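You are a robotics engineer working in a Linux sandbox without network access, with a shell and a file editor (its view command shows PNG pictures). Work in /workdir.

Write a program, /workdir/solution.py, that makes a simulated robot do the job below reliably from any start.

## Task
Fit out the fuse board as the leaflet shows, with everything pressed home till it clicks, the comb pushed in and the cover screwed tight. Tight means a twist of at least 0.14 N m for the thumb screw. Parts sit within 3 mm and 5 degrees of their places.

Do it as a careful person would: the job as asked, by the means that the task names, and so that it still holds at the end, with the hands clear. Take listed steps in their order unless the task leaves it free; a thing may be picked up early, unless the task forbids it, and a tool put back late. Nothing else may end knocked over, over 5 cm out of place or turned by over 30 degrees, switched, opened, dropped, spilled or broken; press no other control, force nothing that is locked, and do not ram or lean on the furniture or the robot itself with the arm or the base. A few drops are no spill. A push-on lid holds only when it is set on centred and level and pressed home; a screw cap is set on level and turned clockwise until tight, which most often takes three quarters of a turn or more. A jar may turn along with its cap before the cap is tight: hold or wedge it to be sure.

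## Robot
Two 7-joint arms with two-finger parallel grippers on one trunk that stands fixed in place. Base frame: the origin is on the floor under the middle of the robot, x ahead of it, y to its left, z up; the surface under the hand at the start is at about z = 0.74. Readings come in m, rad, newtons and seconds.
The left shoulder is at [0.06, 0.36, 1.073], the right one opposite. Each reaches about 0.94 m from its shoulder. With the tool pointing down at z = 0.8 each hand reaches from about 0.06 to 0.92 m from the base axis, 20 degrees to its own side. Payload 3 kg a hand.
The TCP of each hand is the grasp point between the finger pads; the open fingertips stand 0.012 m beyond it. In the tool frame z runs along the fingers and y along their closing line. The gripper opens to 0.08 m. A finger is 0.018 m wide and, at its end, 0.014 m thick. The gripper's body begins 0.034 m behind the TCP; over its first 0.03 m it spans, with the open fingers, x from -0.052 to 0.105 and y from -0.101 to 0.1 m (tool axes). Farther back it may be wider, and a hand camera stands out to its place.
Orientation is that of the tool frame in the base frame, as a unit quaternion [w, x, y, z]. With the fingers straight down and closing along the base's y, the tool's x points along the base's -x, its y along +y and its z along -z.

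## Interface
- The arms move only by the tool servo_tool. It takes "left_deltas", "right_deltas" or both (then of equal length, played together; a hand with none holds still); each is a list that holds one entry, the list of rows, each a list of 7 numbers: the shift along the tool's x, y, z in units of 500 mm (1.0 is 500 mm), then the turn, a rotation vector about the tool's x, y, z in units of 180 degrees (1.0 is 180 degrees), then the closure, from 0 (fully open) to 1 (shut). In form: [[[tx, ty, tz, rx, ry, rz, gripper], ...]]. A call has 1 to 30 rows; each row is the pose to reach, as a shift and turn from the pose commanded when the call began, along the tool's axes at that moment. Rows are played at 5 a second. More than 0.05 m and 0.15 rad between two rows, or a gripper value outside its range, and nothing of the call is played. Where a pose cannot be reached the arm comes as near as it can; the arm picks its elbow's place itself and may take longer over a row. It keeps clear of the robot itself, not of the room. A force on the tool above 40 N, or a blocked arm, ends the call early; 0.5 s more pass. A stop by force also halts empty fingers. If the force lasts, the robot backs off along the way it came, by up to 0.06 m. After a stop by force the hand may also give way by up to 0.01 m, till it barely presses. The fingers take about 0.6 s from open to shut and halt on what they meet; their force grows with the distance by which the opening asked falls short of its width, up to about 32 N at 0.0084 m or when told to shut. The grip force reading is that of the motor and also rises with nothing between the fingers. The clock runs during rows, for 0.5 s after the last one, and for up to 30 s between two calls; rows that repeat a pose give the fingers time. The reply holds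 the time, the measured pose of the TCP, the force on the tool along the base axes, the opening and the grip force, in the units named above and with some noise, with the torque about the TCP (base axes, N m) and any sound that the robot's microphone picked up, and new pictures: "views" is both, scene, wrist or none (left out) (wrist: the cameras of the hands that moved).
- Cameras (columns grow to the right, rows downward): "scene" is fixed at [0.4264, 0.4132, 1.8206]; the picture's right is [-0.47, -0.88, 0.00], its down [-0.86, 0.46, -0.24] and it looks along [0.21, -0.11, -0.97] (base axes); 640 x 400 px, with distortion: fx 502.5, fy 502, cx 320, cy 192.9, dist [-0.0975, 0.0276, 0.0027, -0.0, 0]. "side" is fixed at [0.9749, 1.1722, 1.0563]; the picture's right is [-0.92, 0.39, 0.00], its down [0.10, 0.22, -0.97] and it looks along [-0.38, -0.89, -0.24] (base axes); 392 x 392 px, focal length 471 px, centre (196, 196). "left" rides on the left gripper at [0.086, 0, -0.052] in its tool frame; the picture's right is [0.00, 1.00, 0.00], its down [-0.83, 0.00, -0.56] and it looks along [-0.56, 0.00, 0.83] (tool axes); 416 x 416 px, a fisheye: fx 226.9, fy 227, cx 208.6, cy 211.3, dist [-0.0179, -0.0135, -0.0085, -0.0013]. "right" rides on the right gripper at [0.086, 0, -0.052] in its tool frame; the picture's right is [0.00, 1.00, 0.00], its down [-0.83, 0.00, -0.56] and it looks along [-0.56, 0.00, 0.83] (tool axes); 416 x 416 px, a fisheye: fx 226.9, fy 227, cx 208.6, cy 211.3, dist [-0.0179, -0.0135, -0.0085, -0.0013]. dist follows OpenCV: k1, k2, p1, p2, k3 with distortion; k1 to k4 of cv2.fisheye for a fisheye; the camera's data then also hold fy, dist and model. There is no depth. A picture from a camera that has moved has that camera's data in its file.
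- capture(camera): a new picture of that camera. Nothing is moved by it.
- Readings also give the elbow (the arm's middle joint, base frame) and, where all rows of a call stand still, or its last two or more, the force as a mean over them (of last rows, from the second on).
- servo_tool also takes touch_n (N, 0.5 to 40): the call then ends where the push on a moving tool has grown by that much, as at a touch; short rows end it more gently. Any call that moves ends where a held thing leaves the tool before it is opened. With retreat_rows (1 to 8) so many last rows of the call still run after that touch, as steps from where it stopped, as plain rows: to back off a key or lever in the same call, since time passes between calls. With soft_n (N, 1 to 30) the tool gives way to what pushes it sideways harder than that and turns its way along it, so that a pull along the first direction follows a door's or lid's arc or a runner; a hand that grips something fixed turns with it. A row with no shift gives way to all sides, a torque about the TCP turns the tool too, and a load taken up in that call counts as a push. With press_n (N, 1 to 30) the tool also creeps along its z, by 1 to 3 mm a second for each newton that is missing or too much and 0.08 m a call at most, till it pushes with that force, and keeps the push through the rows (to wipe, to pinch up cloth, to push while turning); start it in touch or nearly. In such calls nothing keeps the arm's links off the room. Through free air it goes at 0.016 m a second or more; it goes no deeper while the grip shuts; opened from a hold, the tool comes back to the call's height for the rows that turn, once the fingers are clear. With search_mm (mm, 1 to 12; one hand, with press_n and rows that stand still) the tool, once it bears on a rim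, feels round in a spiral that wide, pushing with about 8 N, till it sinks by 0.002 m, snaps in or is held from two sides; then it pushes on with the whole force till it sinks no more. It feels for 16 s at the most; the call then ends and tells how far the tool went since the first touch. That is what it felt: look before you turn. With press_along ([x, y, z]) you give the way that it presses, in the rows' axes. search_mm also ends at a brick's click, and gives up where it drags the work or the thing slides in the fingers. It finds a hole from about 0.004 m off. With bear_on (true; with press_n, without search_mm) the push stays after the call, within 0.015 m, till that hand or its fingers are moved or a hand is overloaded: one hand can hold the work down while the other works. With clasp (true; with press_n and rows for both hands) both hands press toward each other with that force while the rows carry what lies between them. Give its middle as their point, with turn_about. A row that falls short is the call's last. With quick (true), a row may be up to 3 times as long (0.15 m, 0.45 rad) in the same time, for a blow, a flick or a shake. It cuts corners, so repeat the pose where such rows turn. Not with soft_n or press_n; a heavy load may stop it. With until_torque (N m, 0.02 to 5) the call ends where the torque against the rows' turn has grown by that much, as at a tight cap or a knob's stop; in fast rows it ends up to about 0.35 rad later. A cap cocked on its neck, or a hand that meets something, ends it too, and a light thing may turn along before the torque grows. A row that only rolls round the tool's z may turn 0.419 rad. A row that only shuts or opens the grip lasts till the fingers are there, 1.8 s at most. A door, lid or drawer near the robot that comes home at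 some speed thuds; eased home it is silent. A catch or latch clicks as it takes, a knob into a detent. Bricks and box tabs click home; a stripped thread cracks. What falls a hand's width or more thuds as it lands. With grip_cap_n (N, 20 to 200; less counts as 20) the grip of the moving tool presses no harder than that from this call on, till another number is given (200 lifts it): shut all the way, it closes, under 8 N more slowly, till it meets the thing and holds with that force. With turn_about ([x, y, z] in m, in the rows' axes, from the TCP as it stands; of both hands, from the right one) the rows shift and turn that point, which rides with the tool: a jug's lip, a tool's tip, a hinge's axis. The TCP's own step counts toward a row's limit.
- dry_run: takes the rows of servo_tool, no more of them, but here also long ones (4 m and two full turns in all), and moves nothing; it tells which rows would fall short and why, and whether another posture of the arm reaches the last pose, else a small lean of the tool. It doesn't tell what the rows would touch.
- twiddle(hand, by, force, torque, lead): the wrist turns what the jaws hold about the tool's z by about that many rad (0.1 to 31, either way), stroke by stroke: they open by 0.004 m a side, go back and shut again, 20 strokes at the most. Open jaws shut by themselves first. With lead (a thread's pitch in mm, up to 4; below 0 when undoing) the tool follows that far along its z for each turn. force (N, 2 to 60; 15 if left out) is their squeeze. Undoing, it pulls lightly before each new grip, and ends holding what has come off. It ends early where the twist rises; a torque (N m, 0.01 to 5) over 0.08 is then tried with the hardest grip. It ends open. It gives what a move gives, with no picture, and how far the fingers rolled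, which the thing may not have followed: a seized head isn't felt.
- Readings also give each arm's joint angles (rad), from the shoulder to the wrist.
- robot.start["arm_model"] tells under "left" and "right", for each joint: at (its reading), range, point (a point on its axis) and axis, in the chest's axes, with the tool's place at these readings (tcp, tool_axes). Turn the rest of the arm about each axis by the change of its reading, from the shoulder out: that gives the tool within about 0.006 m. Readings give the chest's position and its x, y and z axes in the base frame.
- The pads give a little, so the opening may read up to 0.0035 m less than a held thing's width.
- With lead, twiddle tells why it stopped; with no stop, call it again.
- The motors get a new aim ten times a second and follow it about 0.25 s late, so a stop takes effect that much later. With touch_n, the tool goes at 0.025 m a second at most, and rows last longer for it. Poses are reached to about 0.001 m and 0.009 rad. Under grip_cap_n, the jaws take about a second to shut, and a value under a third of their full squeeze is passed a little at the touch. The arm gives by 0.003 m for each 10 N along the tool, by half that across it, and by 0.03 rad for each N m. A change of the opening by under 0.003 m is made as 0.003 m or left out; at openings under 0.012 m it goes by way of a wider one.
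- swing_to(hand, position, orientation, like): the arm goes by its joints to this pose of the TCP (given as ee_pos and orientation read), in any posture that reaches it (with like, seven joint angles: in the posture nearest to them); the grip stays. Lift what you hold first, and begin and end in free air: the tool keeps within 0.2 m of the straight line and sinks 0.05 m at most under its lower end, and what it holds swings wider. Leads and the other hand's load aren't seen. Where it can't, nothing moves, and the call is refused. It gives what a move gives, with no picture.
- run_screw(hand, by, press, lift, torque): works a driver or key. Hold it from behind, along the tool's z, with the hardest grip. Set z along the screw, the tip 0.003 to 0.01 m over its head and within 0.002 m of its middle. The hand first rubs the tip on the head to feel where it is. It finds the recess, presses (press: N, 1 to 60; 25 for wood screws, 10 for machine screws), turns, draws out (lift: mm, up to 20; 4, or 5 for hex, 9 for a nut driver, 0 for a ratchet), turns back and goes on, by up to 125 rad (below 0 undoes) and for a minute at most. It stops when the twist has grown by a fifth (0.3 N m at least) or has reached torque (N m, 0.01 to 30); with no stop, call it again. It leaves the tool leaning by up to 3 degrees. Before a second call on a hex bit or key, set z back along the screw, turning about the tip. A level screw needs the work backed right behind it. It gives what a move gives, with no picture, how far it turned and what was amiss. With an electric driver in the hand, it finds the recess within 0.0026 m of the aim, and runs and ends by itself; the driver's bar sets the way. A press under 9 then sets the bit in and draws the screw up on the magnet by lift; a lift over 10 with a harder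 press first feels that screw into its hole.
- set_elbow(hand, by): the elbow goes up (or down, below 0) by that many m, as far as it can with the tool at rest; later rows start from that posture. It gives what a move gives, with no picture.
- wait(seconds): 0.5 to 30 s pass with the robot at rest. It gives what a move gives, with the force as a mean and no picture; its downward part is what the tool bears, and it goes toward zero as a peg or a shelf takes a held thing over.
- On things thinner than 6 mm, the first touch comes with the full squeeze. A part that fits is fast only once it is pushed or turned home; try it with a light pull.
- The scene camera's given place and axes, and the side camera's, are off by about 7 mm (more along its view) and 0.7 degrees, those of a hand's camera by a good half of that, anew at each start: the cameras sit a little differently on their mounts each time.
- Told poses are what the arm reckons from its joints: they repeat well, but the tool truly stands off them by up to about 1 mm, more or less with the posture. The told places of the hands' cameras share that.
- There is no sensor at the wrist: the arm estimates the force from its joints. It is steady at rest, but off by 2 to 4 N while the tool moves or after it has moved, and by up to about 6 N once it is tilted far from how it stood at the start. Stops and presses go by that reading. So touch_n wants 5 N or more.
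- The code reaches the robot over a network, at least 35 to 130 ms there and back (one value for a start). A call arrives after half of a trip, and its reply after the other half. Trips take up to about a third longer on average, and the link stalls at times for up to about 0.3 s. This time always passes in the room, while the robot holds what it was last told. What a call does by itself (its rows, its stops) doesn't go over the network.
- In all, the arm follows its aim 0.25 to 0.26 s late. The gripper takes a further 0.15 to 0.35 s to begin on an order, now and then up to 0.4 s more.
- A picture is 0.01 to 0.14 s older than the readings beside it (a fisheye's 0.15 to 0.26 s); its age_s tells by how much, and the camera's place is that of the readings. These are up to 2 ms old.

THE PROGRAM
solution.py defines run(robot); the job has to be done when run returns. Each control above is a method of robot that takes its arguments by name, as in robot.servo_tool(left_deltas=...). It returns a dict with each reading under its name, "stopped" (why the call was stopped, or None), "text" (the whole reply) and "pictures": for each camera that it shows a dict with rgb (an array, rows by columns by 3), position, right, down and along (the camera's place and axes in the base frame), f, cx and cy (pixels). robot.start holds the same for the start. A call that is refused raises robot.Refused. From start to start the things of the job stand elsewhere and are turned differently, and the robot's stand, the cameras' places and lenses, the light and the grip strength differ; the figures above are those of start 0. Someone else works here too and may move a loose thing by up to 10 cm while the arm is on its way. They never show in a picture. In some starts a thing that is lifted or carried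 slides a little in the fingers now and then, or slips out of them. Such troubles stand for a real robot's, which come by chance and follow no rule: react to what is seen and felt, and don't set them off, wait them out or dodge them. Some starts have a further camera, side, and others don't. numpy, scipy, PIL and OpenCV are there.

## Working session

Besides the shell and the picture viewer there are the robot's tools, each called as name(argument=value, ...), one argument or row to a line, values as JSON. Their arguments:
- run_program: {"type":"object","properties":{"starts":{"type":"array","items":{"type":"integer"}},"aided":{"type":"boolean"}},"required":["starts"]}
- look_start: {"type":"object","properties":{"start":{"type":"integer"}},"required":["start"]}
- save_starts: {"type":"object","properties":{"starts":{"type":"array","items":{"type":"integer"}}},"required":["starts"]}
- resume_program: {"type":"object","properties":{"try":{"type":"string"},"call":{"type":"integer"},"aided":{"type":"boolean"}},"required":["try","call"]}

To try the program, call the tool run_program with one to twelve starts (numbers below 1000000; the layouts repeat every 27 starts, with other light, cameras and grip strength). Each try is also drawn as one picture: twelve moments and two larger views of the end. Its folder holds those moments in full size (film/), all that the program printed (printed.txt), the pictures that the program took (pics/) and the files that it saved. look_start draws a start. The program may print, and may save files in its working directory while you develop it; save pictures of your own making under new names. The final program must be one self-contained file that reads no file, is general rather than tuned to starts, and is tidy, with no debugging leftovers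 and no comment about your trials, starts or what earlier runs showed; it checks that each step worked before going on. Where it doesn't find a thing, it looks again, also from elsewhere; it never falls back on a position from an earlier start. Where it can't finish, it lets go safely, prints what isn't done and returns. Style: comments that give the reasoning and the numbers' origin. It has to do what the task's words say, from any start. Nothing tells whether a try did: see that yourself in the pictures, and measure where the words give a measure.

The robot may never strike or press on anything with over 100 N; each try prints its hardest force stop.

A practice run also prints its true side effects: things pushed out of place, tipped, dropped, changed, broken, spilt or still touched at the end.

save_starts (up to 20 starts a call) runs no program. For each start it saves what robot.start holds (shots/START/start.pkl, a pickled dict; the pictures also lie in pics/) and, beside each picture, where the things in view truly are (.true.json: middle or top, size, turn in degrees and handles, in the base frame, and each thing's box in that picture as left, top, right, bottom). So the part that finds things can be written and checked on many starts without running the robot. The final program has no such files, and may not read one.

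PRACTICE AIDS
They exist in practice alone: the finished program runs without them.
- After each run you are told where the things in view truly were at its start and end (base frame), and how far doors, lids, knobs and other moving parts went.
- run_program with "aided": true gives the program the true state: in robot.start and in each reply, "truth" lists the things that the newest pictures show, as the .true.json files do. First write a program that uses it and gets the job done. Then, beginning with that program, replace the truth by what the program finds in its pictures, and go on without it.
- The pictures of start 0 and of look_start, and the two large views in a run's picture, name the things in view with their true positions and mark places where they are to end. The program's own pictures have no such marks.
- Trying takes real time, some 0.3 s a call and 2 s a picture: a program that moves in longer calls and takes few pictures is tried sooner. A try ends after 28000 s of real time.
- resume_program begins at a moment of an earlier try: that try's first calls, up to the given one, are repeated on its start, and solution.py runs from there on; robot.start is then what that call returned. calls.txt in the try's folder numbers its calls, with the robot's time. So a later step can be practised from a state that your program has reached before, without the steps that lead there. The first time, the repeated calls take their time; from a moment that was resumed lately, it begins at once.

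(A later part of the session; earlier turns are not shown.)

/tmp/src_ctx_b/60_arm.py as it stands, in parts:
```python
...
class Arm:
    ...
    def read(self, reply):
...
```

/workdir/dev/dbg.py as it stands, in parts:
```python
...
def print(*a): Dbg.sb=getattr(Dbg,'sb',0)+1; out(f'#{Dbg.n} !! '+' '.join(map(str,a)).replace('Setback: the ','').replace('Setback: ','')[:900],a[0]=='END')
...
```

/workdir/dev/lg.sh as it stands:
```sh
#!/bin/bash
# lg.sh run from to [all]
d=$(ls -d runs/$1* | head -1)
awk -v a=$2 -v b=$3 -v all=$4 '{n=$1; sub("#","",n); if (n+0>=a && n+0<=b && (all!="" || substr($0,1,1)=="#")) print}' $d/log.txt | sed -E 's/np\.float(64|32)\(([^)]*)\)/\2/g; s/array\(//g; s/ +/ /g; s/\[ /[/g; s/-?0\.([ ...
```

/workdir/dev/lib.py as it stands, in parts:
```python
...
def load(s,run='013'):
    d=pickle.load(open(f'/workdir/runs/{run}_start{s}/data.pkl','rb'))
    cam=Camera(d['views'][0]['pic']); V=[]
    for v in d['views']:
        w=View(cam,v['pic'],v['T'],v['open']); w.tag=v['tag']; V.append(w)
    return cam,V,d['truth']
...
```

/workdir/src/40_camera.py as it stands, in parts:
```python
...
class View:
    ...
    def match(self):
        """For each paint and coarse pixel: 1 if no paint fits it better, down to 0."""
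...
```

```bash
cd /workdir && for r in 031 032 033; do echo == $r; grep -E "twidd|TRUE|TQ" runs/${r}_start29/log.txt | sed -E "s/np\.float(64|32)\(([^)]*)\)/\2/g; s/'name': 'thumb screw[^,]*,//; s/'size'[^]]*\]//; s/'box'[^]]*\]//; s/ +/ /g; s/j\[[^]]*\]//" | cut -c1-290; done
```

```text
== 031
 392 twidd l t768 by=25 torque=0.2 lead=0.7 p[823.7 255.1 827.1] f[ 0.3 -0.2 1.5] o30.0  ['fingers rolled: 19.897', 'strokes: 7']
 394 twidd l t828 by=25 torque=0.2 lead=0.7 p[823.6 255.4 824.1] f[ 1.4 -0.2 2.1] o31.0  ['fingers rolled: 15.708', 'strokes: 6']
 396 twidd l t860 by=25 torque=0.2 lead=0.7 p[823.3 255.3 822.2] f[ 1.5 -0.8 1.6] o30.8  ['fingers rolled: 1.937', 'strokes: 4', 'stopped: the twist at the wrist rose to the torque asked for']
 479 twidd l t1026 by=25 torque=0.2 lead=0.7 p[534.2 266.5 826.3] f[ 0.4 -2.7 1.8] o30.0  ['fingers rolled: 19.024', 'strokes: 7']
 481 twidd l t1086 by=25 torque=0.2 lead=0.7 p[534.1 265.6 824.1] f[ 0.8 -0.7 2. ] o31.0  ['fingers rolled: 15.533', 'strokes: 6']
 483 twidd l t1112 by=25 torque=0.2 lead=0.7 p[533.1 266.2 822.6] f[ 3. -2.2 0.6] o31.0  ['fingers rolled: 2.566', 'strokes: 3', 'stopped: the twist at the wrist rose to the torque asked for']
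 588 twidd l t1306 by=25 torque=0.2 lead=0.7 p[622.6 126.5 828.1] f[ 1.2 -1.8 1.7] o30.8  ['fingers rolled: 20.595', 'strokes: 7']
 590 twidd l t1367 by=25 torque=0.2 lead=0.7 p[621.6 127.4 824.8] f[ 0.7 -0.9 1.5] o31.0  ['fingers rolled: 15.708', 'strokes: 6']
 592 twidd l t1399 by=25 torque=0.2 lead=0.7 p[621.3 126.4 823.2] f[ 1.2 -1.4 2.3] o30.8  ['fingers rolled: 1.518', 'strokes: 4', 'stopped: the twist at the wrist rose to the torque asked for']
 697 twidd l t1593 by=25 torque=0.2 lead=0.7 p[730.6 393. 827.3] f[ 1.2 -1. 3.1] o31.0  ['fingers rolled: 19.199', 'strokes: 7']
 699 twidd l t1654 by=25 torque=0.2 lead=0.7 p[730.5 393.1 825. ] f[ 0.8 -0.7 1.2] o30.8  ['fingers rolled: 15.708', 'strokes: 6']
 701 twidd l t1687 by=25 torque=0.2 lead=0.7 p[730.6 392.9 822.1] f[1.3 0.6 1.2] o30.8  ['fingers rolled: 2.356', 'strokes: 4', 'stopped: the twist at the wrist rose to the torque asked for']
== 032
#392 TRUE start [{ 'centre': [0.828, 0.605, 0.762], , 'yaw': -135.0, 'tilt': 0, 'foot_top_z': [0.747, 0.778]}] [-147.0] 
 393 twidd l t779 lead=0.7 by=25 torque=0.2 p[826.4 252.7 826.5] f[ 0.6 -1.2 2.3] o31.0  ['fingers rolled: 16.755', 'strokes: 6']
#394 TRUE {'by': 25, 'torque': 0.2} [{ 'centre': [0.828, 0.605, 0.762], , 'yaw': -135.0, 'tilt': 0, 'foot_top_z': [0.747, 0.778]}] [-147.0] 
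 396 twidd l t840 lead=0.7 by=25 torque=0.2 p[825.3 252.6 822.2] f[0.8 0.4 2.4] o31.2  ['fingers rolled: 15.708', 'strokes: 6']
#397 TRUE {'by': 25, 'torque': 0.2} [{ 'centre': [0.828, 0.605, 0.762], , 'yaw': -135.0, 'tilt': 0, 'foot_top_z': [0.747, 0.778]}] [-147.0] 
 399 twidd l t882 lead=0.7 by=25 torque=0.2 p[825.7 252.1 821.8] f[ 1. -1. 2.2] o30.8  ['fingers rolled: 4.992', 'strokes: 5', 'stopped: the twist at the wrist rose to the torque asked for']
#400 TRUE {'by': 25, 'torque': 0.2} [{ 'centre': [0.828, 0.605, 0.762], , 'yaw': -135.0, 'tilt': 0, 'foot_top_z': [0.747, 0.778]}] [-147.0] 
#406 TRUE stroke 0.5 [{ 'centre': [0.828, 0.605, 0.762], , 'yaw': -135.0, 'tilt': 0, 'foot_top_z': [0.747, 0.778]}] [-147.0] 
#411 TRUE stroke 0.5 [{ 'centre': [0.828, 0.605, 0.762], , 'yaw': -135.0, 'tilt': 0, 'foot_top_z': [0.747, 0.778]}] [-147.0] 
#422 TQ shut [0.19, 0.07, 0.17, 0.14, 0.27, 0.32, 0.21, 0.24, 0.14, 0.17] mean 0.208 grip 31.0 
#432 TQ open [0.08, 0.2, 0.15, -0.01, -0.05, 0.05, 0.11, 0.05] mean 0.073 
#434 TRUE stroke 1.0 [{ 'centre': [0.828, 0.605, 0.762], , 'yaw': -135.0, 'tilt': 0, 'foot_top_z': [0.747, 0.778]}] [-147.0] 
#439 TRUE stroke 1.0 [{ 'centre': [0.828, 0.605, 0.762], , 'yaw': -135.0, 'tilt': 0, 'foot_top_z': [0.747, 0.778]}] [-147.0] 
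 440 twidd l t958 lead=0.7 by=3 torque=0.3 force=60 p[825.5 253.1 823.3] f[ 1.1 -0.8 1.4] o30.6  ['fingers rolled: 3.002', 'strokes: 4']
#441 TRUE {'by': 3, 'torque': 0.3, 'force': 60} [{ 'centre': [0.828, 0.605, 0.762], , 'yaw': -135.0, 'tilt': 0, 'foot_top_z': [0.747, 0.778]}] [-147.0] 
 443 twidd l t979 lead=0.7 by=3 torque=0.5 force=60 p[827.8 252.8 823.1] f[ 1.4 -1.1 1.9] o29.8  ['fingers rolled: 3.002', 'strokes: 2']
#444 TRUE {'by': 3, 'torque': 0.5, 'force': 60} [{ 'centre': [0.828, 0.605, 0.762], , 'yaw': -135.0, 'tilt': 0, 'foot_top_z': [0.747, 0.778]}] [-147.0] 
#466 TRUE start [{ 'centre': [0.828, 0.605, 0.762], , 'yaw': -135.0, 'tilt': 0, 'foot_top_z': [0.747, 0.778]}] [-147.0] 
 467 twidd l t1079 lead=0.7 by=25 torque=0.2 p[536.2 261.8 826.8] f[0.5 0.6 2.5] o31.0  ['fingers rolled: 17.453', 'strokes: 7']
#468 TRUE {'by': 25, 'torque': 0.2} [{ 'centre': [0.828, 0.605, 0.762], , 'yaw': -135.0, 'tilt': 0, 'foot_top_z': [0.747, 0.778]}] [-147.0] 
 470 twidd l t1140 lead=0.7 by=16.547 torque=0.2 p[536.1 261. 821.4] f[-0.8 -0.7 2.1] o31.0  ['fingers rolled: 15.533', 'strokes: 6']
#471 TRUE {'by': 16.547, 'torque': 0.2} [{ 'centre': [0.828, 0.605, 0.762], , 'yaw': -135.0, 'tilt': 0, 'foot_top_z': [0.747, 0.778]}] [-146.0] 
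 473 twidd l t1154 lead=0.7 by=1.014000000000003 torque=0.2 p[535.7 261. 822.2] f[ 1.1 -0.4 1.8] o30.8  ['fingers rolled: 1.012', 'strokes: 1']
#474 TRUE {'by': 1.014000000000003, 'torque': 0.2} [{ 'centre': [0.828, 0.605, 0.762], , 'yaw': -135.0, 'tilt': 0, 'foot_top_z': [0.747, 0.778]}] [-146.0] 
 476 twidd l t1176 lead=0.7 by=2 force=4 p[535.7 260.9 821.9] f[ 0.9 -0.4 1.6] o30.0  ['fingers rolled: 2.007', 'strokes: 2']
#477 TRUE {'by': 2, 'force': 4} [{ 'centre': [0.828, 0.605, 0.762], , 'yaw': -135.0, 'tilt': 0, 'foot_top_z': [0.747, 0.778]}] [-146.0] 
 479 twidd l t1204 lead=0.7 by=2 force=4 p[536. 260.6 822.8] f[1.6 0.4 2. ] o31.2  ['fingers rolled: 1.99', 'strokes: 2']
#480 TRUE {'by': 2, 'force': 4} [{ 'centre': [0.828, 0.605, 0.762], , 'yaw': -135.0, 'tilt': 0, 'foot_top_z': [0.747, 0.778]}] [-146.0] 
 482 twidd l t1233 lead=0.7 by=2 force=8 p[536.5 261.5 823.5] f[ 1.2 -1.4 2.8] o30.8  ['fingers rolled: 2.007', 'strokes: 4']
#483 TRUE {'by': 2, 'force': 8} [{ 'centre': [0.828, 0.605, 0.762], , 'yaw': -135.0, 'tilt': 0, 'foot_top_z': [0.747, 0.778]}] [-146.0] 
 485 twidd l t1268 lead=0.7 by=2 force=8 p[536.2 260.7 822.5] f[0.5 0.9 2.1] o30.0  ['fingers rolled: 2.007', 'strokes: 5']
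#486 TRUE {'by': 2, 'force': 8} [{ 'centre': [0.828, 0.605, 0.762], , 'yaw': -135.0, 'tilt': 0, 'foot_top_z': [0.747, 0.778]}] [-146.0] 
 488 twidd l t1305 lead=0.7 by=2 force=15 p[535.4 260.1 822.3] f[ 1.8 -0.8 2.4] o30.8  ['fingers rolled: 2.007', 'strokes: 4']
#489 TRUE {'by': 2, 'force': 15} [{ 'centre': [0.828, 0.605, 0.762], , 'yaw': -135.0, 'tilt': 0, 'foot_top_z': [0.747, 0.778]}] [-146.0] 
 491 twidd l t1324 lead=0.7 by=2 force=15 p[535.6 260.5 822.8] f[ 1.8 -1.2 2.3] o30.8  ['fingers rolled: 0.262', 'strokes: 3', 'stopped: it turns too hard, or the strokes slip, at about 0.38 N m']
#492 TRUE {'by': 2, 'force': 15} [{ 'centre': [0.828, 0.605, 0.762], , 'yaw': -135.0, 'tilt': 0, 'foot_top_z': [0.747, 0.778]}] [-146.0] 
 494 twidd l t1362 lead=0.7 by=2 force=24 p[536.5 260.5 823.1] f[ 1. -0.4 1.5] o30.8  ['fingers rolled: 2.007', 'strokes: 4']
#495 TRUE {'by': 2, 'force': 24} [{ 'centre': [0.828, 0.605, 0.762], , 'yaw': -135.0, 'tilt': 0, 'foot_top_z': [0.747, 0.778]}] [-146.0] 
#501 TRUE stroke 0.5 [{ 'centre': [0.828, 0.605, 0.762], , 'yaw': -135.0, 'tilt': 0, 'foot_top_z': [0.747, 0.778]}] [-146.0] 
#512 TQ shut [0.2, 0.21, 0.34, 0.25, 0.14, 0.14, 0.22, 0.24, 0.37, -0.01] mean 0.211 grip 31.5 
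#522 TQ open [0.01, 0.2, 0.01, 0.06, 0.24, 0.06, 0.04, 0.08] mean 0.087 
#524 TRUE stroke 1.0 [{ 'centre': [0.828, 0.605, 0.762], , 'yaw': -135.0, 'tilt': 0, 'foot_top_z': [0.747, 0.778]}] [-146.0] 
 525 twidd l t1414 lead=0.7 by=3 torque=0.2 p[536.1 260.6 821.9] f[1.7 0.5 3.3] o31.2  ['fingers rolled: 0.035', 'strokes: 2', 'stopped: the twist at the wrist rose to the torque asked for']
#526 TRUE {'by': 3, 'torque': 0.2} [{ 'centre': [0.828, 0.605, 0.762], , 'yaw': -135.0, 'tilt': 0, 'foot_top_z': [0.747, 0.778]}] [-146.0] 
== 033
#390 TRUE start [{ 'centre': [0.825, 0.255, 0.81], , 'yaw': 92.0, 'tilt': 0, 'foot_top_z': [0.795, 0.826]}] [-147.0] 
 391 twidd l t759 lead=0.7 by=25 torque=0.2 p[823.5 252.7 825.6] f[2.4 0.4 2.3] o31.0  ['fingers rolled: 16.755', 'strokes: 6']
#392 TRUE {'by': 25, 'torque': 0.2} [{ 'centre': [0.825, 0.254, 0.808], , 'yaw': -149.0, 'tilt': 0, 'foot_top_z': [0.793, 0.824]}] [-148.0] 
 394 twidd l t820 lead=0.7 by=17.245 torque=0.2 p[824.5 252. 822.2] f[ 0.6 -1.2 1.8] o31.0  ['fingers rolled: 15.708', 'strokes: 6']
#395 TRUE {'by': 17.245, 'torque': 0.2} [{ 'centre': [0.825, 0.254, 0.806], , 'yaw': 30.0, 'tilt': 0, 'foot_top_z': [0.791, 0.822]}] [-148.0] 
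 397 twidd l t842 lead=0.7 by=1.536999999999999 torque=0.2 p[823.7 252. 822.3] f[1.2 0.1 0.9] o30.8  ['fingers rolled: 1.536', 'strokes: 2']
#398 TRUE {'by': 1.536999999999999, 'torque': 0.2} [{ 'centre': [0.825, 0.254, 0.806], , 'yaw': -59.0, 'tilt': 0, 'foot_top_z': [0.79, 0.821]}] [-148.0] 
 400 twidd l t856 lead=0.7 by=0.8 force=15 torque=0.2 p[823.9 252. 821.9] f[0. 0.2 1.7] o30.0  ['fingers rolled: 0.803', 'strokes: 2']
#401 TRUE {'by': 0.8, 'force': 15, 'torque': 0.2} [{ 'centre': [0.825, 0.254, 0.806], , 'yaw': -104.0, 'tilt': 0, 'foot_top_z': [0.79, 0.821]}] [-148.0] 
 403 twidd l t864 lead=0.7 by=0.8 force=15 torque=0.2 p[823.9 252.3 823.2] f[ 0.3 -1.9 2.1] o31.0  ['fingers rolled: 0.803', 'strokes: 1']
#404 TRUE {'by': 0.8, 'force': 15, 'torque': 0.2} [{ 'centre': [0.825, 0.254, 0.806], , 'yaw': -150.0, 'tilt': 0, 'foot_top_z': [0.79, 0.821]}] [-148.0] 
 406 twidd l t878 lead=0.7 by=0.8 force=15 torque=0.2 p[824. 252.5 822.1] f[-0.1 -0.4 3.4] o30.8  ['fingers rolled: 0.803', 'strokes: 1']
#407 TRUE {'by': 0.8, 'force': 15, 'torque': 0.2} [{ 'centre': [0.825, 0.254, 0.806], , 'yaw': 164.0, 'tilt': 0, 'foot_top_z': [0.79, 0.821]}] [-148.0] 
 409 twidd l t892 lead=0.7 by=0.8 force=15 torque=0.2 p[824. 252.4 822.2] f[ 2.3 -0.8 2.5] o29.8  ['fingers rolled: 0.803', 'strokes: 1']
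#410 TRUE {'by': 0.8, 'force': 15, 'torque': 0.2} [{ 'centre': [0.825, 0.254, 0.806], , 'yaw': 118.0, 'tilt': 0, 'foot_top_z': [0.79, 0.821]}] [-148.0] 
 412 twidd l t907 lead=0.7 by=0.8 force=15 torque=0.2 p[824. 252.1 822.1] f[ 1.7 -0.7 2.6] o30.0  ['fingers rolled: 0.803', 'strokes: 1']
#413 TRUE {'by': 0.8, 'force': 15, 'torque': 0.2} [{ 'centre': [0.825, 0.254, 0.805], , 'yaw': 83.0, 'tilt': 0, 'foot_top_z': [0.79, 0.821]}] [-148.0] 
 415 twidd l t927 lead=0.7 by=0.8 force=15 torque=0.2 p[824.2 252.3 822.1] f[ 2.5 -0.1 1. ] o31.2  ['fingers rolled: 0.035', 'strokes: 2', 'stopped: the twist at the wrist rose to the torque asked for']
#416 TRUE {'by': 0.8, 'force': 15, 'torque': 0.2} [{ 'centre': [0.825, 0.254, 0.805], , 'yaw': 81.0, 'tilt': 0, 'foot_top_z': [0.79, 0.821]}] [-148.0] 
#422 TRUE stroke 0.5 [{ 'centre': [0.825, 0.254, 0.805], , 'yaw': 66.0, 'tilt': 0, 'foot_top_z': [0.79, 0.821]}] [-148.0] 
#427 TRUE stroke 0.5 [{ 'centre': [0.825, 0.254, 0.805], , 'yaw': 65.0, 'tilt': 0, 'foot_top_z': [0.79, 0.821]}] [-148.0] 
#432 TRUE stroke 0.5 [{ 'centre': [0.825, 0.254, 0.805], , 'yaw': 63.0, 'tilt': 0, 'foot_top_z': [0.79, 0.821]}] [-148.0] 
#437 TRUE stroke 0.5 [{ 'centre': [0.824, 0.255, 0.805], , 'yaw': 62.0, 'tilt': 0, 'foot_top_z': [0.79, 0.821]}] [-147.0] 
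#448 TQ shut [0.25, 0.25, 0.08, 0.3, 0.25, 0.1, 0.13, 0.06, 0.26, 0.28] mean 0.182 grip 31.0 
#458 TQ open [0.12, -0.08, 0.06, -0.01, 0.2, 0.09, 0.02, 0.03] mean 0.054 
#460 TRUE stroke 1.0 [{ 'centre': [0.824, 0.255, 0.805], , 'yaw': 56.0, 'tilt': 0, 'foot_top_z': [0.79, 0.821]}] [-147.0] 
#465 TRUE stroke 1.0 [{ 'centre': [0.824, 0.255, 0.805], , 'yaw': 53.0, 'tilt': 0, 'foot_top_z': [0.79, 0.821]}] [-147.0] 
 466 twidd l t998 lead=0.7 by=3 torque=0.2 p[824.3 253.5 822.3] f[-1.4 0.5 3.5] o31.2  ['fingers rolled: 0.035', 'strokes: 2', 'stopped: the twist at the wrist rose to the torque asked for']
#467 TRUE {'by': 3, 'torque': 0.2} [{ 'centre': [0.824, 0.255, 0.805], , 'yaw': 53.0, 'tilt': 0, 'foot_top_z': [0.79, 0.821]}] [-147.0] 
 469 twidd l t1026 lead=0.7 by=3 torque=0.4 force=60 p[822.4 253.2 822.4] f[ 2.3 -1. 2.4] o30.8  ['fingers rolled: 3.002', 'strokes: 3']
#470 TRUE {'by': 3, 'torque': 0.4, 'force': 60} [{ 'centre': [0.824, 0.255, 0.805], , 'yaw': 46.0, 'tilt': 0, 'foot_top_z': [0.79, 0.821]}] [-147.0] 
```

```bash
cd /workdir && python3 - <<'E'
import glob,re,numpy as np
for d in sorted(glob.glob('runs/02[5-9]_*')+glob.glob('runs/030_*')):
    try: L=open(d+'/log.txt').read().split('\n')
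    except: continue
    dv=[]
    for l in L:
        m=re.match(r'#(\d+) twist j=\[(.*?)\] want=\[(.*?)\]',l)
        if m:
            a,b=(np.array(x.split(),float) for x in m.groups()[1:]); dv.append(a[2]-b[2])
    js=[np.array(m.group(1).split(),float) for l in L for m in [re.search(r' l t.* j\[(.*?)\]',l)] if m]
    js=np.array(js)
    print(d, len(dv), np.round([min(dv),max(dv)],1) if dv else '', js.min(0),js.max(0), sum('fell short' in l and '!!' in l for l in L), sum('!!' in l for l in L))
E
grep -h "fell short" runs/02[5-9]_*/log.txt runs/030_*/log.txt | grep '!!' | cut -c1-150 | sed -E 's/^#[0-9]+//' | sort | uniq -c
```

```text
      1  !! left arm fell shortTraceback (most recent call last):
  File "<stdin>", line 12, in <module>
    return umr_minimum(a, axis, None, out, keepdims, initial, where)
ValueError: zero-size array to reduction operation minimum which has no identity
```

```bash
cd /workdir && W=200 dev/lg.sh 030_start31 72 92 all | grep -v -E "twist|newest"; cat /tmp/ed.py
```

```text
#72 hold earth bar gain=0.45 e0.42 [0.7 -0.4 -0.1 0.1 0.1 0.2]
#72 measure box m1.17 e0.52 [-0.4 0.1 0 0 0 -0.1]
 73 servo l t166 touch_n=8 p[710.6 145.2 766.8] f[-0.6 0.4 1.6] o11.5 j[-0.1 0.2 0.9] 
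#74 hold earth bar gain=0.32 e0.39 [0.3 -0.7 -0.2 0.1 0.5 0.1]
#74 measure box m1.06 e0.47 [-0.1 0.2 0 0 0 0.1]
 75 servo l t168 touch_n=8 p[710.7 144. 767.7] f[-0.7 0.3 0.6] o11.5 j[-0.1 0.2 0.9] 
 76 servo l t169 touch_n=6 p[710.7 144.1 764.9] f[-0.2 0.7 0.4] o11.5 j[-0.1 0.2 0.9] ['row 1 : TOUCH;']
#76 lowered proud=2.38 entry=[0 0 2.1 6. 0 0 ] at=[0.4 0.2 3.2 6. -0.3 0 ]
 77 servo l t170 p[710.7 144. 764.8] f[0.1 0.3 0.7] o17.4 j[-0.1 0.2 0.9] 
 78 servo l t172 p[710.5 144.4 850 ] f[-0.7 0.7 -1.3] o17.4 j[-0.1 0.2 1. ] 
 79 servo l t176 p[712.8 143.4 846.5] f[-0.4 0.2 0.1] o36.3 j[0.2 -0.2 -0.4] 
#80 measure box m1.27 e0.52 [-0.7 -0.1 0 0 0 -0.1]
#80 measure earth bar m1.25 e0.52 [1.9 2. 0 0 0 1.7]
#80 confirm earth bar offset=[1.9 2. 1.5 0 0 1.7]
 81 servo l t180 touch_n=6 p[711.4 144.6 784.7] f[0.6 0.4 2.1] o36.3 j[0.2 -0.2 -0.4] ['row 2 : TOUCH;']
#81 touch tool=[1.2 -0.1 -6. 0.1 0 -0.1]
 82 servo l t182 press_n=30 p[713.7 144.5 782.7] f[-1.1 2. 24.2] o36.3 j[0.2 -0.1 -0.4] 
 83 servo l t183 p[711.9 145.5 782.9] f[-1.8 0.5 3.5] o36.3 j[0.2 -0.1 -0.4] ['row 2 : the force on the tool passed its limit at 73 N (the readings are from after the ']
#83 fingertips proud=4.15
 84 servo l t185 p[712.1 145.1 846. ] f[-0.2 -0.6 -0.3] o36.3 j[0.2 -0.1 -0.4] 
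#84 !! earth bar did not go home
 85 servo l t186 p[711.7 144.9 894.1] f[0.3 0.4 0.3] o36.3 j[0.2 -0.1 -0.4] 
 86 servo l t191 p[747.4 160.6 900 ] f[-0.9 -0.3 0 ] o36.3 j[0.5 -0.4 -2.1] 
 88 servo l t194 p[697.8 178.4 899.9] f[0.3 -0.6 0.8] o36.3 j[0.3 -0.2 -0.8] 
 90 servo l t198 p[674. 129.3 899.9] f[0.2 0.2 -0.3] o36.3 j[0 0 0.7] 
#91 review box m1.23
#91 review left entry plate m1.58
#91 review right entry plate m1.32
#91 review residual current switch m1.43
#91 review blue breaker 6 m1.51
#91 review grey breaker 8 m1.17
#91 review comb m1.05
#91 seek earth bar found=[(1.11, [709.0, 142.1, 748.5, -6.6, 7.4, -135.9])]
#91 plan earth bar hold=(5.3, [0 , 0 , 21.5, 0 , -177.4, 0 ]), 26, 10, None)
 92 servo l t216 p[701.2 139.5 860.2] f[-0.5 -0.2 0.7] o26.3 j[0.4 -0.3 -1.2] 
def sub(p,a,b,n=1):
    s=open(p).read(); assert s.count(a)>=1,(p,a); open(p,'w').write(s.replace(a,b) if n==0 else s.replace(a,b,n))
def between(p,a,b,new):
    s=open(p).read(); i=s.index(a); j=len(s) if b is None else s.index(b,i); open(p,'w').write(s[:i]+new+s[j:])
```

```bash
cd /workdir && grep -H "passed its limit" runs/0[1-3]*/log.txt | grep -v '!!' | sed -E 's/runs\///; s/\/log.txt: +/ /; s/j\[[^]]*\]//; s/the force on the tool passed its limit//; s/\(the readings.*//; s/ +/ /g' | cut -c1-150; python3 - <<'E'
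import glob,re,numpy as np
for d in sorted(glob.glob('runs/02[5-9]_*')+glob.glob('runs/030_*')):
    try: L=open(d+'/log.txt').read().split('\n')
    except: continue
    dv=[]
    for l in L:
        m=re.match(r'#(\d+) twist j=\[(.*?)\] want=\[(.*?)\]',l)
        if m:
            a,b=(np.array(x.split(),float) for x in m.groups()[1:]); dv.append(a[2]-b[2])
    js=[np.array(m.group(1).split(),float) for l in L for m in [re.search(r' l t.* j\[(.*?)\]',l)] if m]
    js=np.array(js)
    if len(js): print(d[5:], len(dv), np.round([min(dv),max(dv)],1) if dv else '', js.min(0),js.max(0), sum('fell short' in l and '!!' in l for l in L), sum('!!' in l for l in L))
E
```

```text
023_start5 325 servo l t597 press_n=30 p[628.2 190.9 819.4] f[-3.1 1.9 24.2] o44.1 ['stops so far: 1, the hardest at 41 N', 'row 8 : at 41 N 
023_start5 391 servo l t743 touch_n=6 p[492.5 56.7 760.6] f[0.2 0.5 2.1] o44.1 ['stops so far: 2, the hardest at 41 N', 'row 4 : at 40 N 
024_start20 74 servo l t202 press_n=6 p[724. 147.3 780.4] f[0.3 0.6 0.3] o0.0 ['stops so far: 1, the hardest at 40 N', 'row 11 : at 40 N 
024_start20 125 servo l t392 press_n=6 p[753.6 184.3 780.4] f[ 1.2 -0.4 0.1] o0.0 ['stops so far: 2, the hardest at 40 N', 'row 24 : at 40 N 
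028_start8 71 servo l t159 press_n=30 p[768.3 259.9 780.4] f[-3.6 0.5 11.4] o36.0 ['heard: snap', 'stops so far: 1, the hardest at 40 N', 'row 3 : at 
029_start17 506 servo l t995 press_n=30 p[661.5 176.1 818.9] f[-6.4 1. 18.3] o44.1 ['heard: snap', 'row 5 : at 58 N 
030_start27 490 twidd l t1654 by=25 torque=0.2 lead=0.7 p[549.8 290.6 833.4] f[-6.9 -0.1 12.9] o0.0 ['stopped: at 40 N 
030_start28 55 servo l t121 press_n=30 p[782.2 212. 780.5] f[-5. 1.2 17.8] o36.1 ['heard: snap', 'row 5 : at 40 N 
030_start31 83 servo l t183 p[711.9 145.5 782.9] f[-1.8 0.5 3.5] o36.3 ['row 2 : at 73 N 
030_start27 83 [-0.4  1.2] [-0.5 -1.3 -3.6] [1.2 0.5 1.6] 0 12
030_start28 65 [-0.3  0.7] [-0.3 -0.8 -3.4] [0.9 0.6 1.5] 0 1
030_start29 71 [-0.8  1.1] [-0.8 -1.2 -3.7] [1.2 0.6 1.5] 0 6
030_start30 135 [-0.5  0.9] [-0.5 -2.1 -3.6] [1.  2.1 1.8] 0 10
030_start31 65 [-0.4  0.8] [-0.5 -0.8 -3.5] [0.9 0.3 1.7] 0 2
030_start32 118 [-0.5  0.7] [-0.5 -1.9 -3.5] [0.9 0.4 1.7] 0 16
030_start33 101 [-0.4  0.6] [-0.4 -1.5 -2.6] [0.9 0.5 1.7] 0 32
030_start34 67 [-0.4  0.8] [-0.4 -0.8 -3.6] [1.3 0.4 1.8] 0 6
```

```bash
cd /workdir && grep -E "^ +(82|83) " runs/030_start31/log.txt; grep -E "^ *(81|82|83|84) " runs/030_start31/calls.txt | cut -c1-600; ls runs/030_start31 | head -30; W=220 dev/lg.sh 029_start17 503 508 all; grep -h "fell short" runs/02[0-9]_*/log.txt runs/030_*/log.txt | cut -c1-200 | head
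```

```text
   82 servo l t182 press_n=30 p[713.7 144.5 782.7] f[-1.1  2.  24.2] o36.3 j[ 0.2 -0.1 -0.4] 
   83 servo l t183  p[711.9 145.5 782.9] f[-1.8  0.5  3.5] o36.3 j[ 0.2 -0.1 -0.4] ['row 2 : the force on the tool passed its limit at 73 N (the readings are from after the ']
81 179.6 s servo_tool
82 181.8 s servo_tool
83 183.0 s servo_tool
84 184.6 s servo_tool
calls.txt
film
film.png
fit_0035_001.jpg
fit_0037_002.jpg
fit_0039_003.jpg
fit_0045_004.jpg
fit_0045_005.jpg
fit_0047_006.jpg
fit_0047_007.jpg
fit_0050_008.jpg
fit_0057_009.jpg
fit_0057_010.jpg
fit_0064_011.jpg
fit_0066_012.jpg
fit_0072_013.jpg
fit_0072_014.jpg
fit_0074_015.jpg
fit_0074_016.jpg
fit_0080_017.jpg
fit_0080_018.jpg
fit_0091_019.jpg
fit_0091_020.jpg
fit_0091_021.jpg
fit_0094_022.jpg
fit_0096_023.jpg
fit_0101_024.jpg
fit_0101_025.jpg
fit_0103_026.jpg
fit_0103_027.jpg
#503 hold blanking plug 11 m0.96 e0.58 drift=2.44 [-1.7 0.8 2.1 0.5 -0.6 -0.9]
#503 measure box m0.94 e0.42 [-0.7 -0.5 0 0 0 -0.2]
 504 servo l t993 touch_n=8 p[661.1 175.7 820 ] f[0.1 -2. -1.2] o47.7 
 505 servo l t994 touch_n=6 p[661.4 175.6 819.7] f[-0.2 -1. -0.7] o47.7 ['row 2 : TOUCH;']
 506 servo l t995 press_n=30 p[661.5 176.1 818.9] f[-6.4 1. 18.3] o44.1 ['heard: snap', 'row 5 : the force on the tool passed its limit at 58 N (the readings are from after the ']
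 507 servo l t996 p[661.5 176.1 818.9] f[-4.1 1.2 2.9] o44.1 
#507 pressed clicked=True
 508 servo l t998 p[661.4 176.2 818.9] f[-1. 0.2 -0.5] o50.1 
#853 !! left arm fell short
```

```bash
cd /workdir && python3 - <<'E'
import glob,re,numpy as np,collections
R=collections.defaultdict(list)
for d in sorted(glob.glob('runs/02[2-9]_*')+glob.glob('runs/030_*')):
    try: L=open(d+'/log.txt').read().split('\n')
    except: continue
    for i,l in enumerate(L):
        m=re.match(r'#(\d+) touch tool=\[(.*?)\]',l)
        if m:
            z=float(m.group(2).split()[2]); prev=[x for x in L[i-6:i] if 'confirm' in x]
            name=re.search(r'confirm (.*?) offset=\[(.*)\]',prev[-1]); off=np.array(name.group(2).split(),float)
            nxt=' '.join(L[i+1:i+7]); p=re.search(r'proud=(\S+)',nxt)
            R[name.group(1).split()[-1] if 'breaker' not in name.group(1) and 'plug' not in name.group(1) else name.group(1).split()[1]].append((z,'snap' in nxt,'did not go' in nxt,float(p.group(1)) if p else None,off[[0,1,2,5]].tolist(),d[5:]+'#'+m.group(1)))
for k,v in R.items():
    ok=[x for x in v if not x[2]]; bad=[x for x in v if x[2]]
    print(k,len(v),'ok z',np.round(np.percentile([x[0] for x in ok],[0,5,50,95,100]),1) if ok else '', 'clicked',sum(x[1] for x in ok))
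    for x in sorted(ok)[:3]: print('   ok',x)
    for x in bad: print('   bad',x)
E
```

```text
bar 45 ok z [-20.   -3.6  -2.9  -2.4  -1.8] clicked 43
   ok (-20.0, True, False, 1.85, [0.2, 0.9, 1.5, -0.7], '030_start27#55')
   ok (-3.8, True, False, 2.25, [-0.2, 0.5, 1.5, -0.2], '023_start5#77')
   ok (-3.6, True, False, 2.22, [-0.2, 0.7, 1.5, -0.6], '024_start10#55')
   bad (-6.0, False, True, 4.15, [1.9, 2.0, 1.5, 1.7], '030_start31#81')
plate 57 ok z [-0.5 -0.4  0.2  1.   1.4] clicked 0
   ok (-0.5, False, False, 0.1, [-0.2, 0.1, -0.0, 0.1], '024_start10#154')
   ok (-0.5, False, False, 0.38, [0.3, -0.5, -0.0, 0.4], '022_start5#116')
   ok (-0.5, False, False, 0.76, [0.3, 0.1, -0.0, -0.1], '023_start5#98')
plug 5 ok z [-1.3 -1.2 -0.9 -0.2 -0.1] clicked 4
   ok (-1.3, True, False, -0.0, [0.2, -0.3, 1.0, -0.6], '030_start34#379')
   ok (-0.9, True, False, -0.45, [-0.7, -0.4, 1.0, -0.3], '030_start31#378')
   ok (-0.9, True, False, -0.2, [-0.2, -0.5, 1.0, 0.5], '030_start27#342')
breaker 1 ok z [-0.3 -0.3 -0.3 -0.3 -0.3] clicked 0
   ok (-0.3, False, False, 0.17, [2.1, -0.1, 1.5, 0.2], '030_start30#252')
```

```bash
cd /workdir && grep -l "fell short" runs/02[0-9]_*/log.txt; r=$(grep -l "left arm fell short" runs/02[0-9]_*/log.txt | head -1 | cut -d/ -f2); W=200 dev/lg.sh $r 846 870 all | grep -v -E "twist|newest|review "; python3 - <<'E'
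import pickle,numpy as np
s=pickle.load(open('shots/0/start.pkl','rb')); print(s['arm_model']['left']['range'])
E
grep -h "fingertips proud" runs/0[23]*/log.txt -B4 | grep -A4 "touch tool" | head -0; python3 - <<'E'
import glob,re,numpy as np
v=[]
for d in sorted(glob.glob('runs/02[2-9]_*')+glob.glob('runs/030_*')):
    try: t=open(d+'/log.txt').read()
    except: continue
    for m in re.finditer(r'confirm \w+ bar .*\n(?:.*\n){1,5}?.*fingertips proud=(\S+)',t): v.append(float(m.group(1)))
print(np.sort(v))
E
```

```text
runs/029_start13/log.txt
 846 servo l t1798 p[397.4 64.9 849.9] f[0.3 -1.3 1.4] o18.7 
 847 servo l t1800 p[416.7 63.6 854.1] f[0.1 -1.2 0.6] o18.7 ['left hand out of reach, approached as far as the arm can: row 5 (row 5: joint 3, 7 at its end (1 is at the sho']
#847 !! row 1 steps farther than a row can; nothing moved
 848 servo l t1801 p[420.9 63.4 855.9] f[-1.2 -0.4 -0.2] o18.7 ['left hand out of reach, approached as far as the arm can: row 2 (row 2: joint 3, 7 at its end (1 is at the sho']
#848 !! row 1 steps farther than a row can; nothing moved
 849 servo l t1802 p[423.8 62.9 857. ] f[-0.7 0 0.8] o18.7 ['left hand out of reach, approached as far as the arm can: row 2 (row 2: joint 3, 7 at its end (1 is at the sho']
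#849 !! row 1 steps farther than a row can; nothing moved
 850 servo l t1804 p[427. 62.6 858. ] f[-1. -1.1 1.3] o18.7 ['left hand out of reach, approached as far as the arm can: row 2 (row 2: joint 3, 7 at its end (1 is at the sho']
#850 !! row 1 steps farther than a row can; nothing moved
 851 servo l t1805 p[430.6 62.2 859.7] f[-1.6 -1.3 2. ] o18.7 ['left hand out of reach, approached as far as the arm can: row 2 (row 2: joint 3, 7 at its end (1 is at the sho']
#851 !! row 1 steps farther than a row can; nothing moved
 852 servo l t1812 p[496.1 64.6 853.5] f[-0.7 -1.1 1.2] o18.7 
 853 servo l t1813 p[506.9 66.1 851.1] f[0.3 -0.6 1.1] o18.7 ['left hand out of reach, approached as far as the arm can: row 4 (row 4: joint 3, 6 at its end (1 is at the sho']
#853 !! left arm fell short
 854 servo l t1817 p[508.2 66.4 857.7] f[-1.7 -2.7 1.6] o18.7 ['left hand out of reach, approached as far as the arm can: row 6 (row 6: joint 3, 6 at its end (1 is at the sho']
#854 !! row 1 steps farther than a row can; nothing moved
 855 servo l t1818 p[509.5 65.4 858.8] f[-1.7 -1.4 1.1] o18.7 ['left hand out of reach, approached as far as the arm can: row 3 (row 3: joint 3, 6 at its end (1 is at the sho']
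#855 !! row 1 steps farther than a row can; nothing moved
 856 servo l t1820 p[510.6 64.5 861.8] f[-2.4 -2.5 1.7] o18.7 ['left hand out of reach, approached as far as the arm can: row 3 (row 3: joint 3, 6 at its end (1 is at the sho']
#856 !! row 1 steps farther than a row can; nothing moved
 857 servo l t1822 p[512.5 63.4 865. ] f[-0.9 -1.7 2.8] o18.7 ['left hand out of reach, approached as far as the arm can: row 3 (row 3: joint 3, 6 at its end (1 is at the sho']
#857 !! row 1 steps farther than a row can; nothing moved
 858 servo l t1824 p[513.7 62.2 868.2] f[-2.6 -1.7 2.8] o18.7 ['left hand out of reach, approached as far as the arm can: row 3 (row 3: joint 6 at its end (1 is at the should']
#858 !! row 1 steps farther than a row can; nothing moved
 859 servo l t1825 p[514.5 61.6 869.8] f[-1.7 -1.9 2.5] o18.7 ['left hand out of reach, approached as far as the arm can: row 2 (row 2: joint 6 at its end (1 is at the should']
#859 !! row 1 steps farther than a row can; nothing moved
 860 servo l t1826 p[515.3 61.6 872.1] f[-1.1 -2. 3.3] o18.7 ['left hand out of reach, approached as far as the arm can: row 2 (row 2: joint 6 at its end (1 is at the should']
#860 !! row 1 steps farther than a row can; nothing moved
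 861 servo l t1828 p[515.2 60.3 872.8] f[-1.3 -2.2 2.3] o18.7 ['left hand out of reach, approached as far as the arm can: row 2 (row 2: joint 6 at its end (1 is at the should']
#861 !! row 1 steps farther than a row can; nothing moved
 862 servo l t1830 p[515.8 59.9 874.2] f[-1.6 -1.8 1.7] o18.7 ['left hand out of reach, approached as far as the arm can: row 2 (row 2: joint 6 at its end (1 is at the should']
#862 !! row 1 steps farther than a row can; nothing moved
 863 servo l t1831 p[515.6 59.7 874.1] f[-1.7 -2.1 1.7] o18.7 ['left hand out of reach, approached as far as the arm can: row 2 (row 2: joint 6 at its end (1 is at the should']
#863 !! row 1 steps farther than a row can; nothing moved
 864 servo l t1833 p[515.5 58.9 874.8] f[-1.3 -2.1 2.4] o18.7 ['left hand out of reach, approached as far as the arm can: row 2 (row 2: joint 6 at its end (1 is at the should']
#864 !! row 1 steps farther than a row can; nothing moved
 865 servo l t1834 p[515.5 58.9 874.9] f[-1.4 -2. 2.3] o18.7 ['left hand out of reach, approached as far as the arm can: row 2 (row 2: joint 6 at its end (1 is at the should']
#865 !! row 1 steps farther than a row can; nothing moved
 866 servo l t1836 p[516.5 58.7 874.8] f[-1.8 -1.9 2.5] o18.7 ['left hand out of reach, approached as far as the arm can: row 2 (row 2: joint 6 at its end (1 is at the should']
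#866 !! row 1 steps farther than a row can; nothing moved
 867 servo l t1840 p[515.7 57.7 1105.7] f[-0.9 -2.6 1.6] o18.7 
#867 !! END ['thumb screw 2'] real 1663 setbacks 49
[[-2.86234, 2.86234], [-1.72788, 1.72788], [-2.86234, 2.86234], [0.10472, 3.03687], [-2.86234, 2.86234], [-0.57596, 3.12414], [-3.64774, 2.07694]]
[0.78 0.78 1.01 1.01 1.21 1.3  1.37 1.39 1.46 1.46 1.48 1.5  1.56 1.56
 1.56 1.57 1.6  1.62 1.72 1.72 1.75 1.8  1.81 1.82 1.83 1.83 1.83 1.84
 1.85 1.91 1.94 1.98 2.01 2.03 2.03 2.08 2.09 2.13 2.22 2.25 2.25 2.28
 2.32 2.34 4.15]
```

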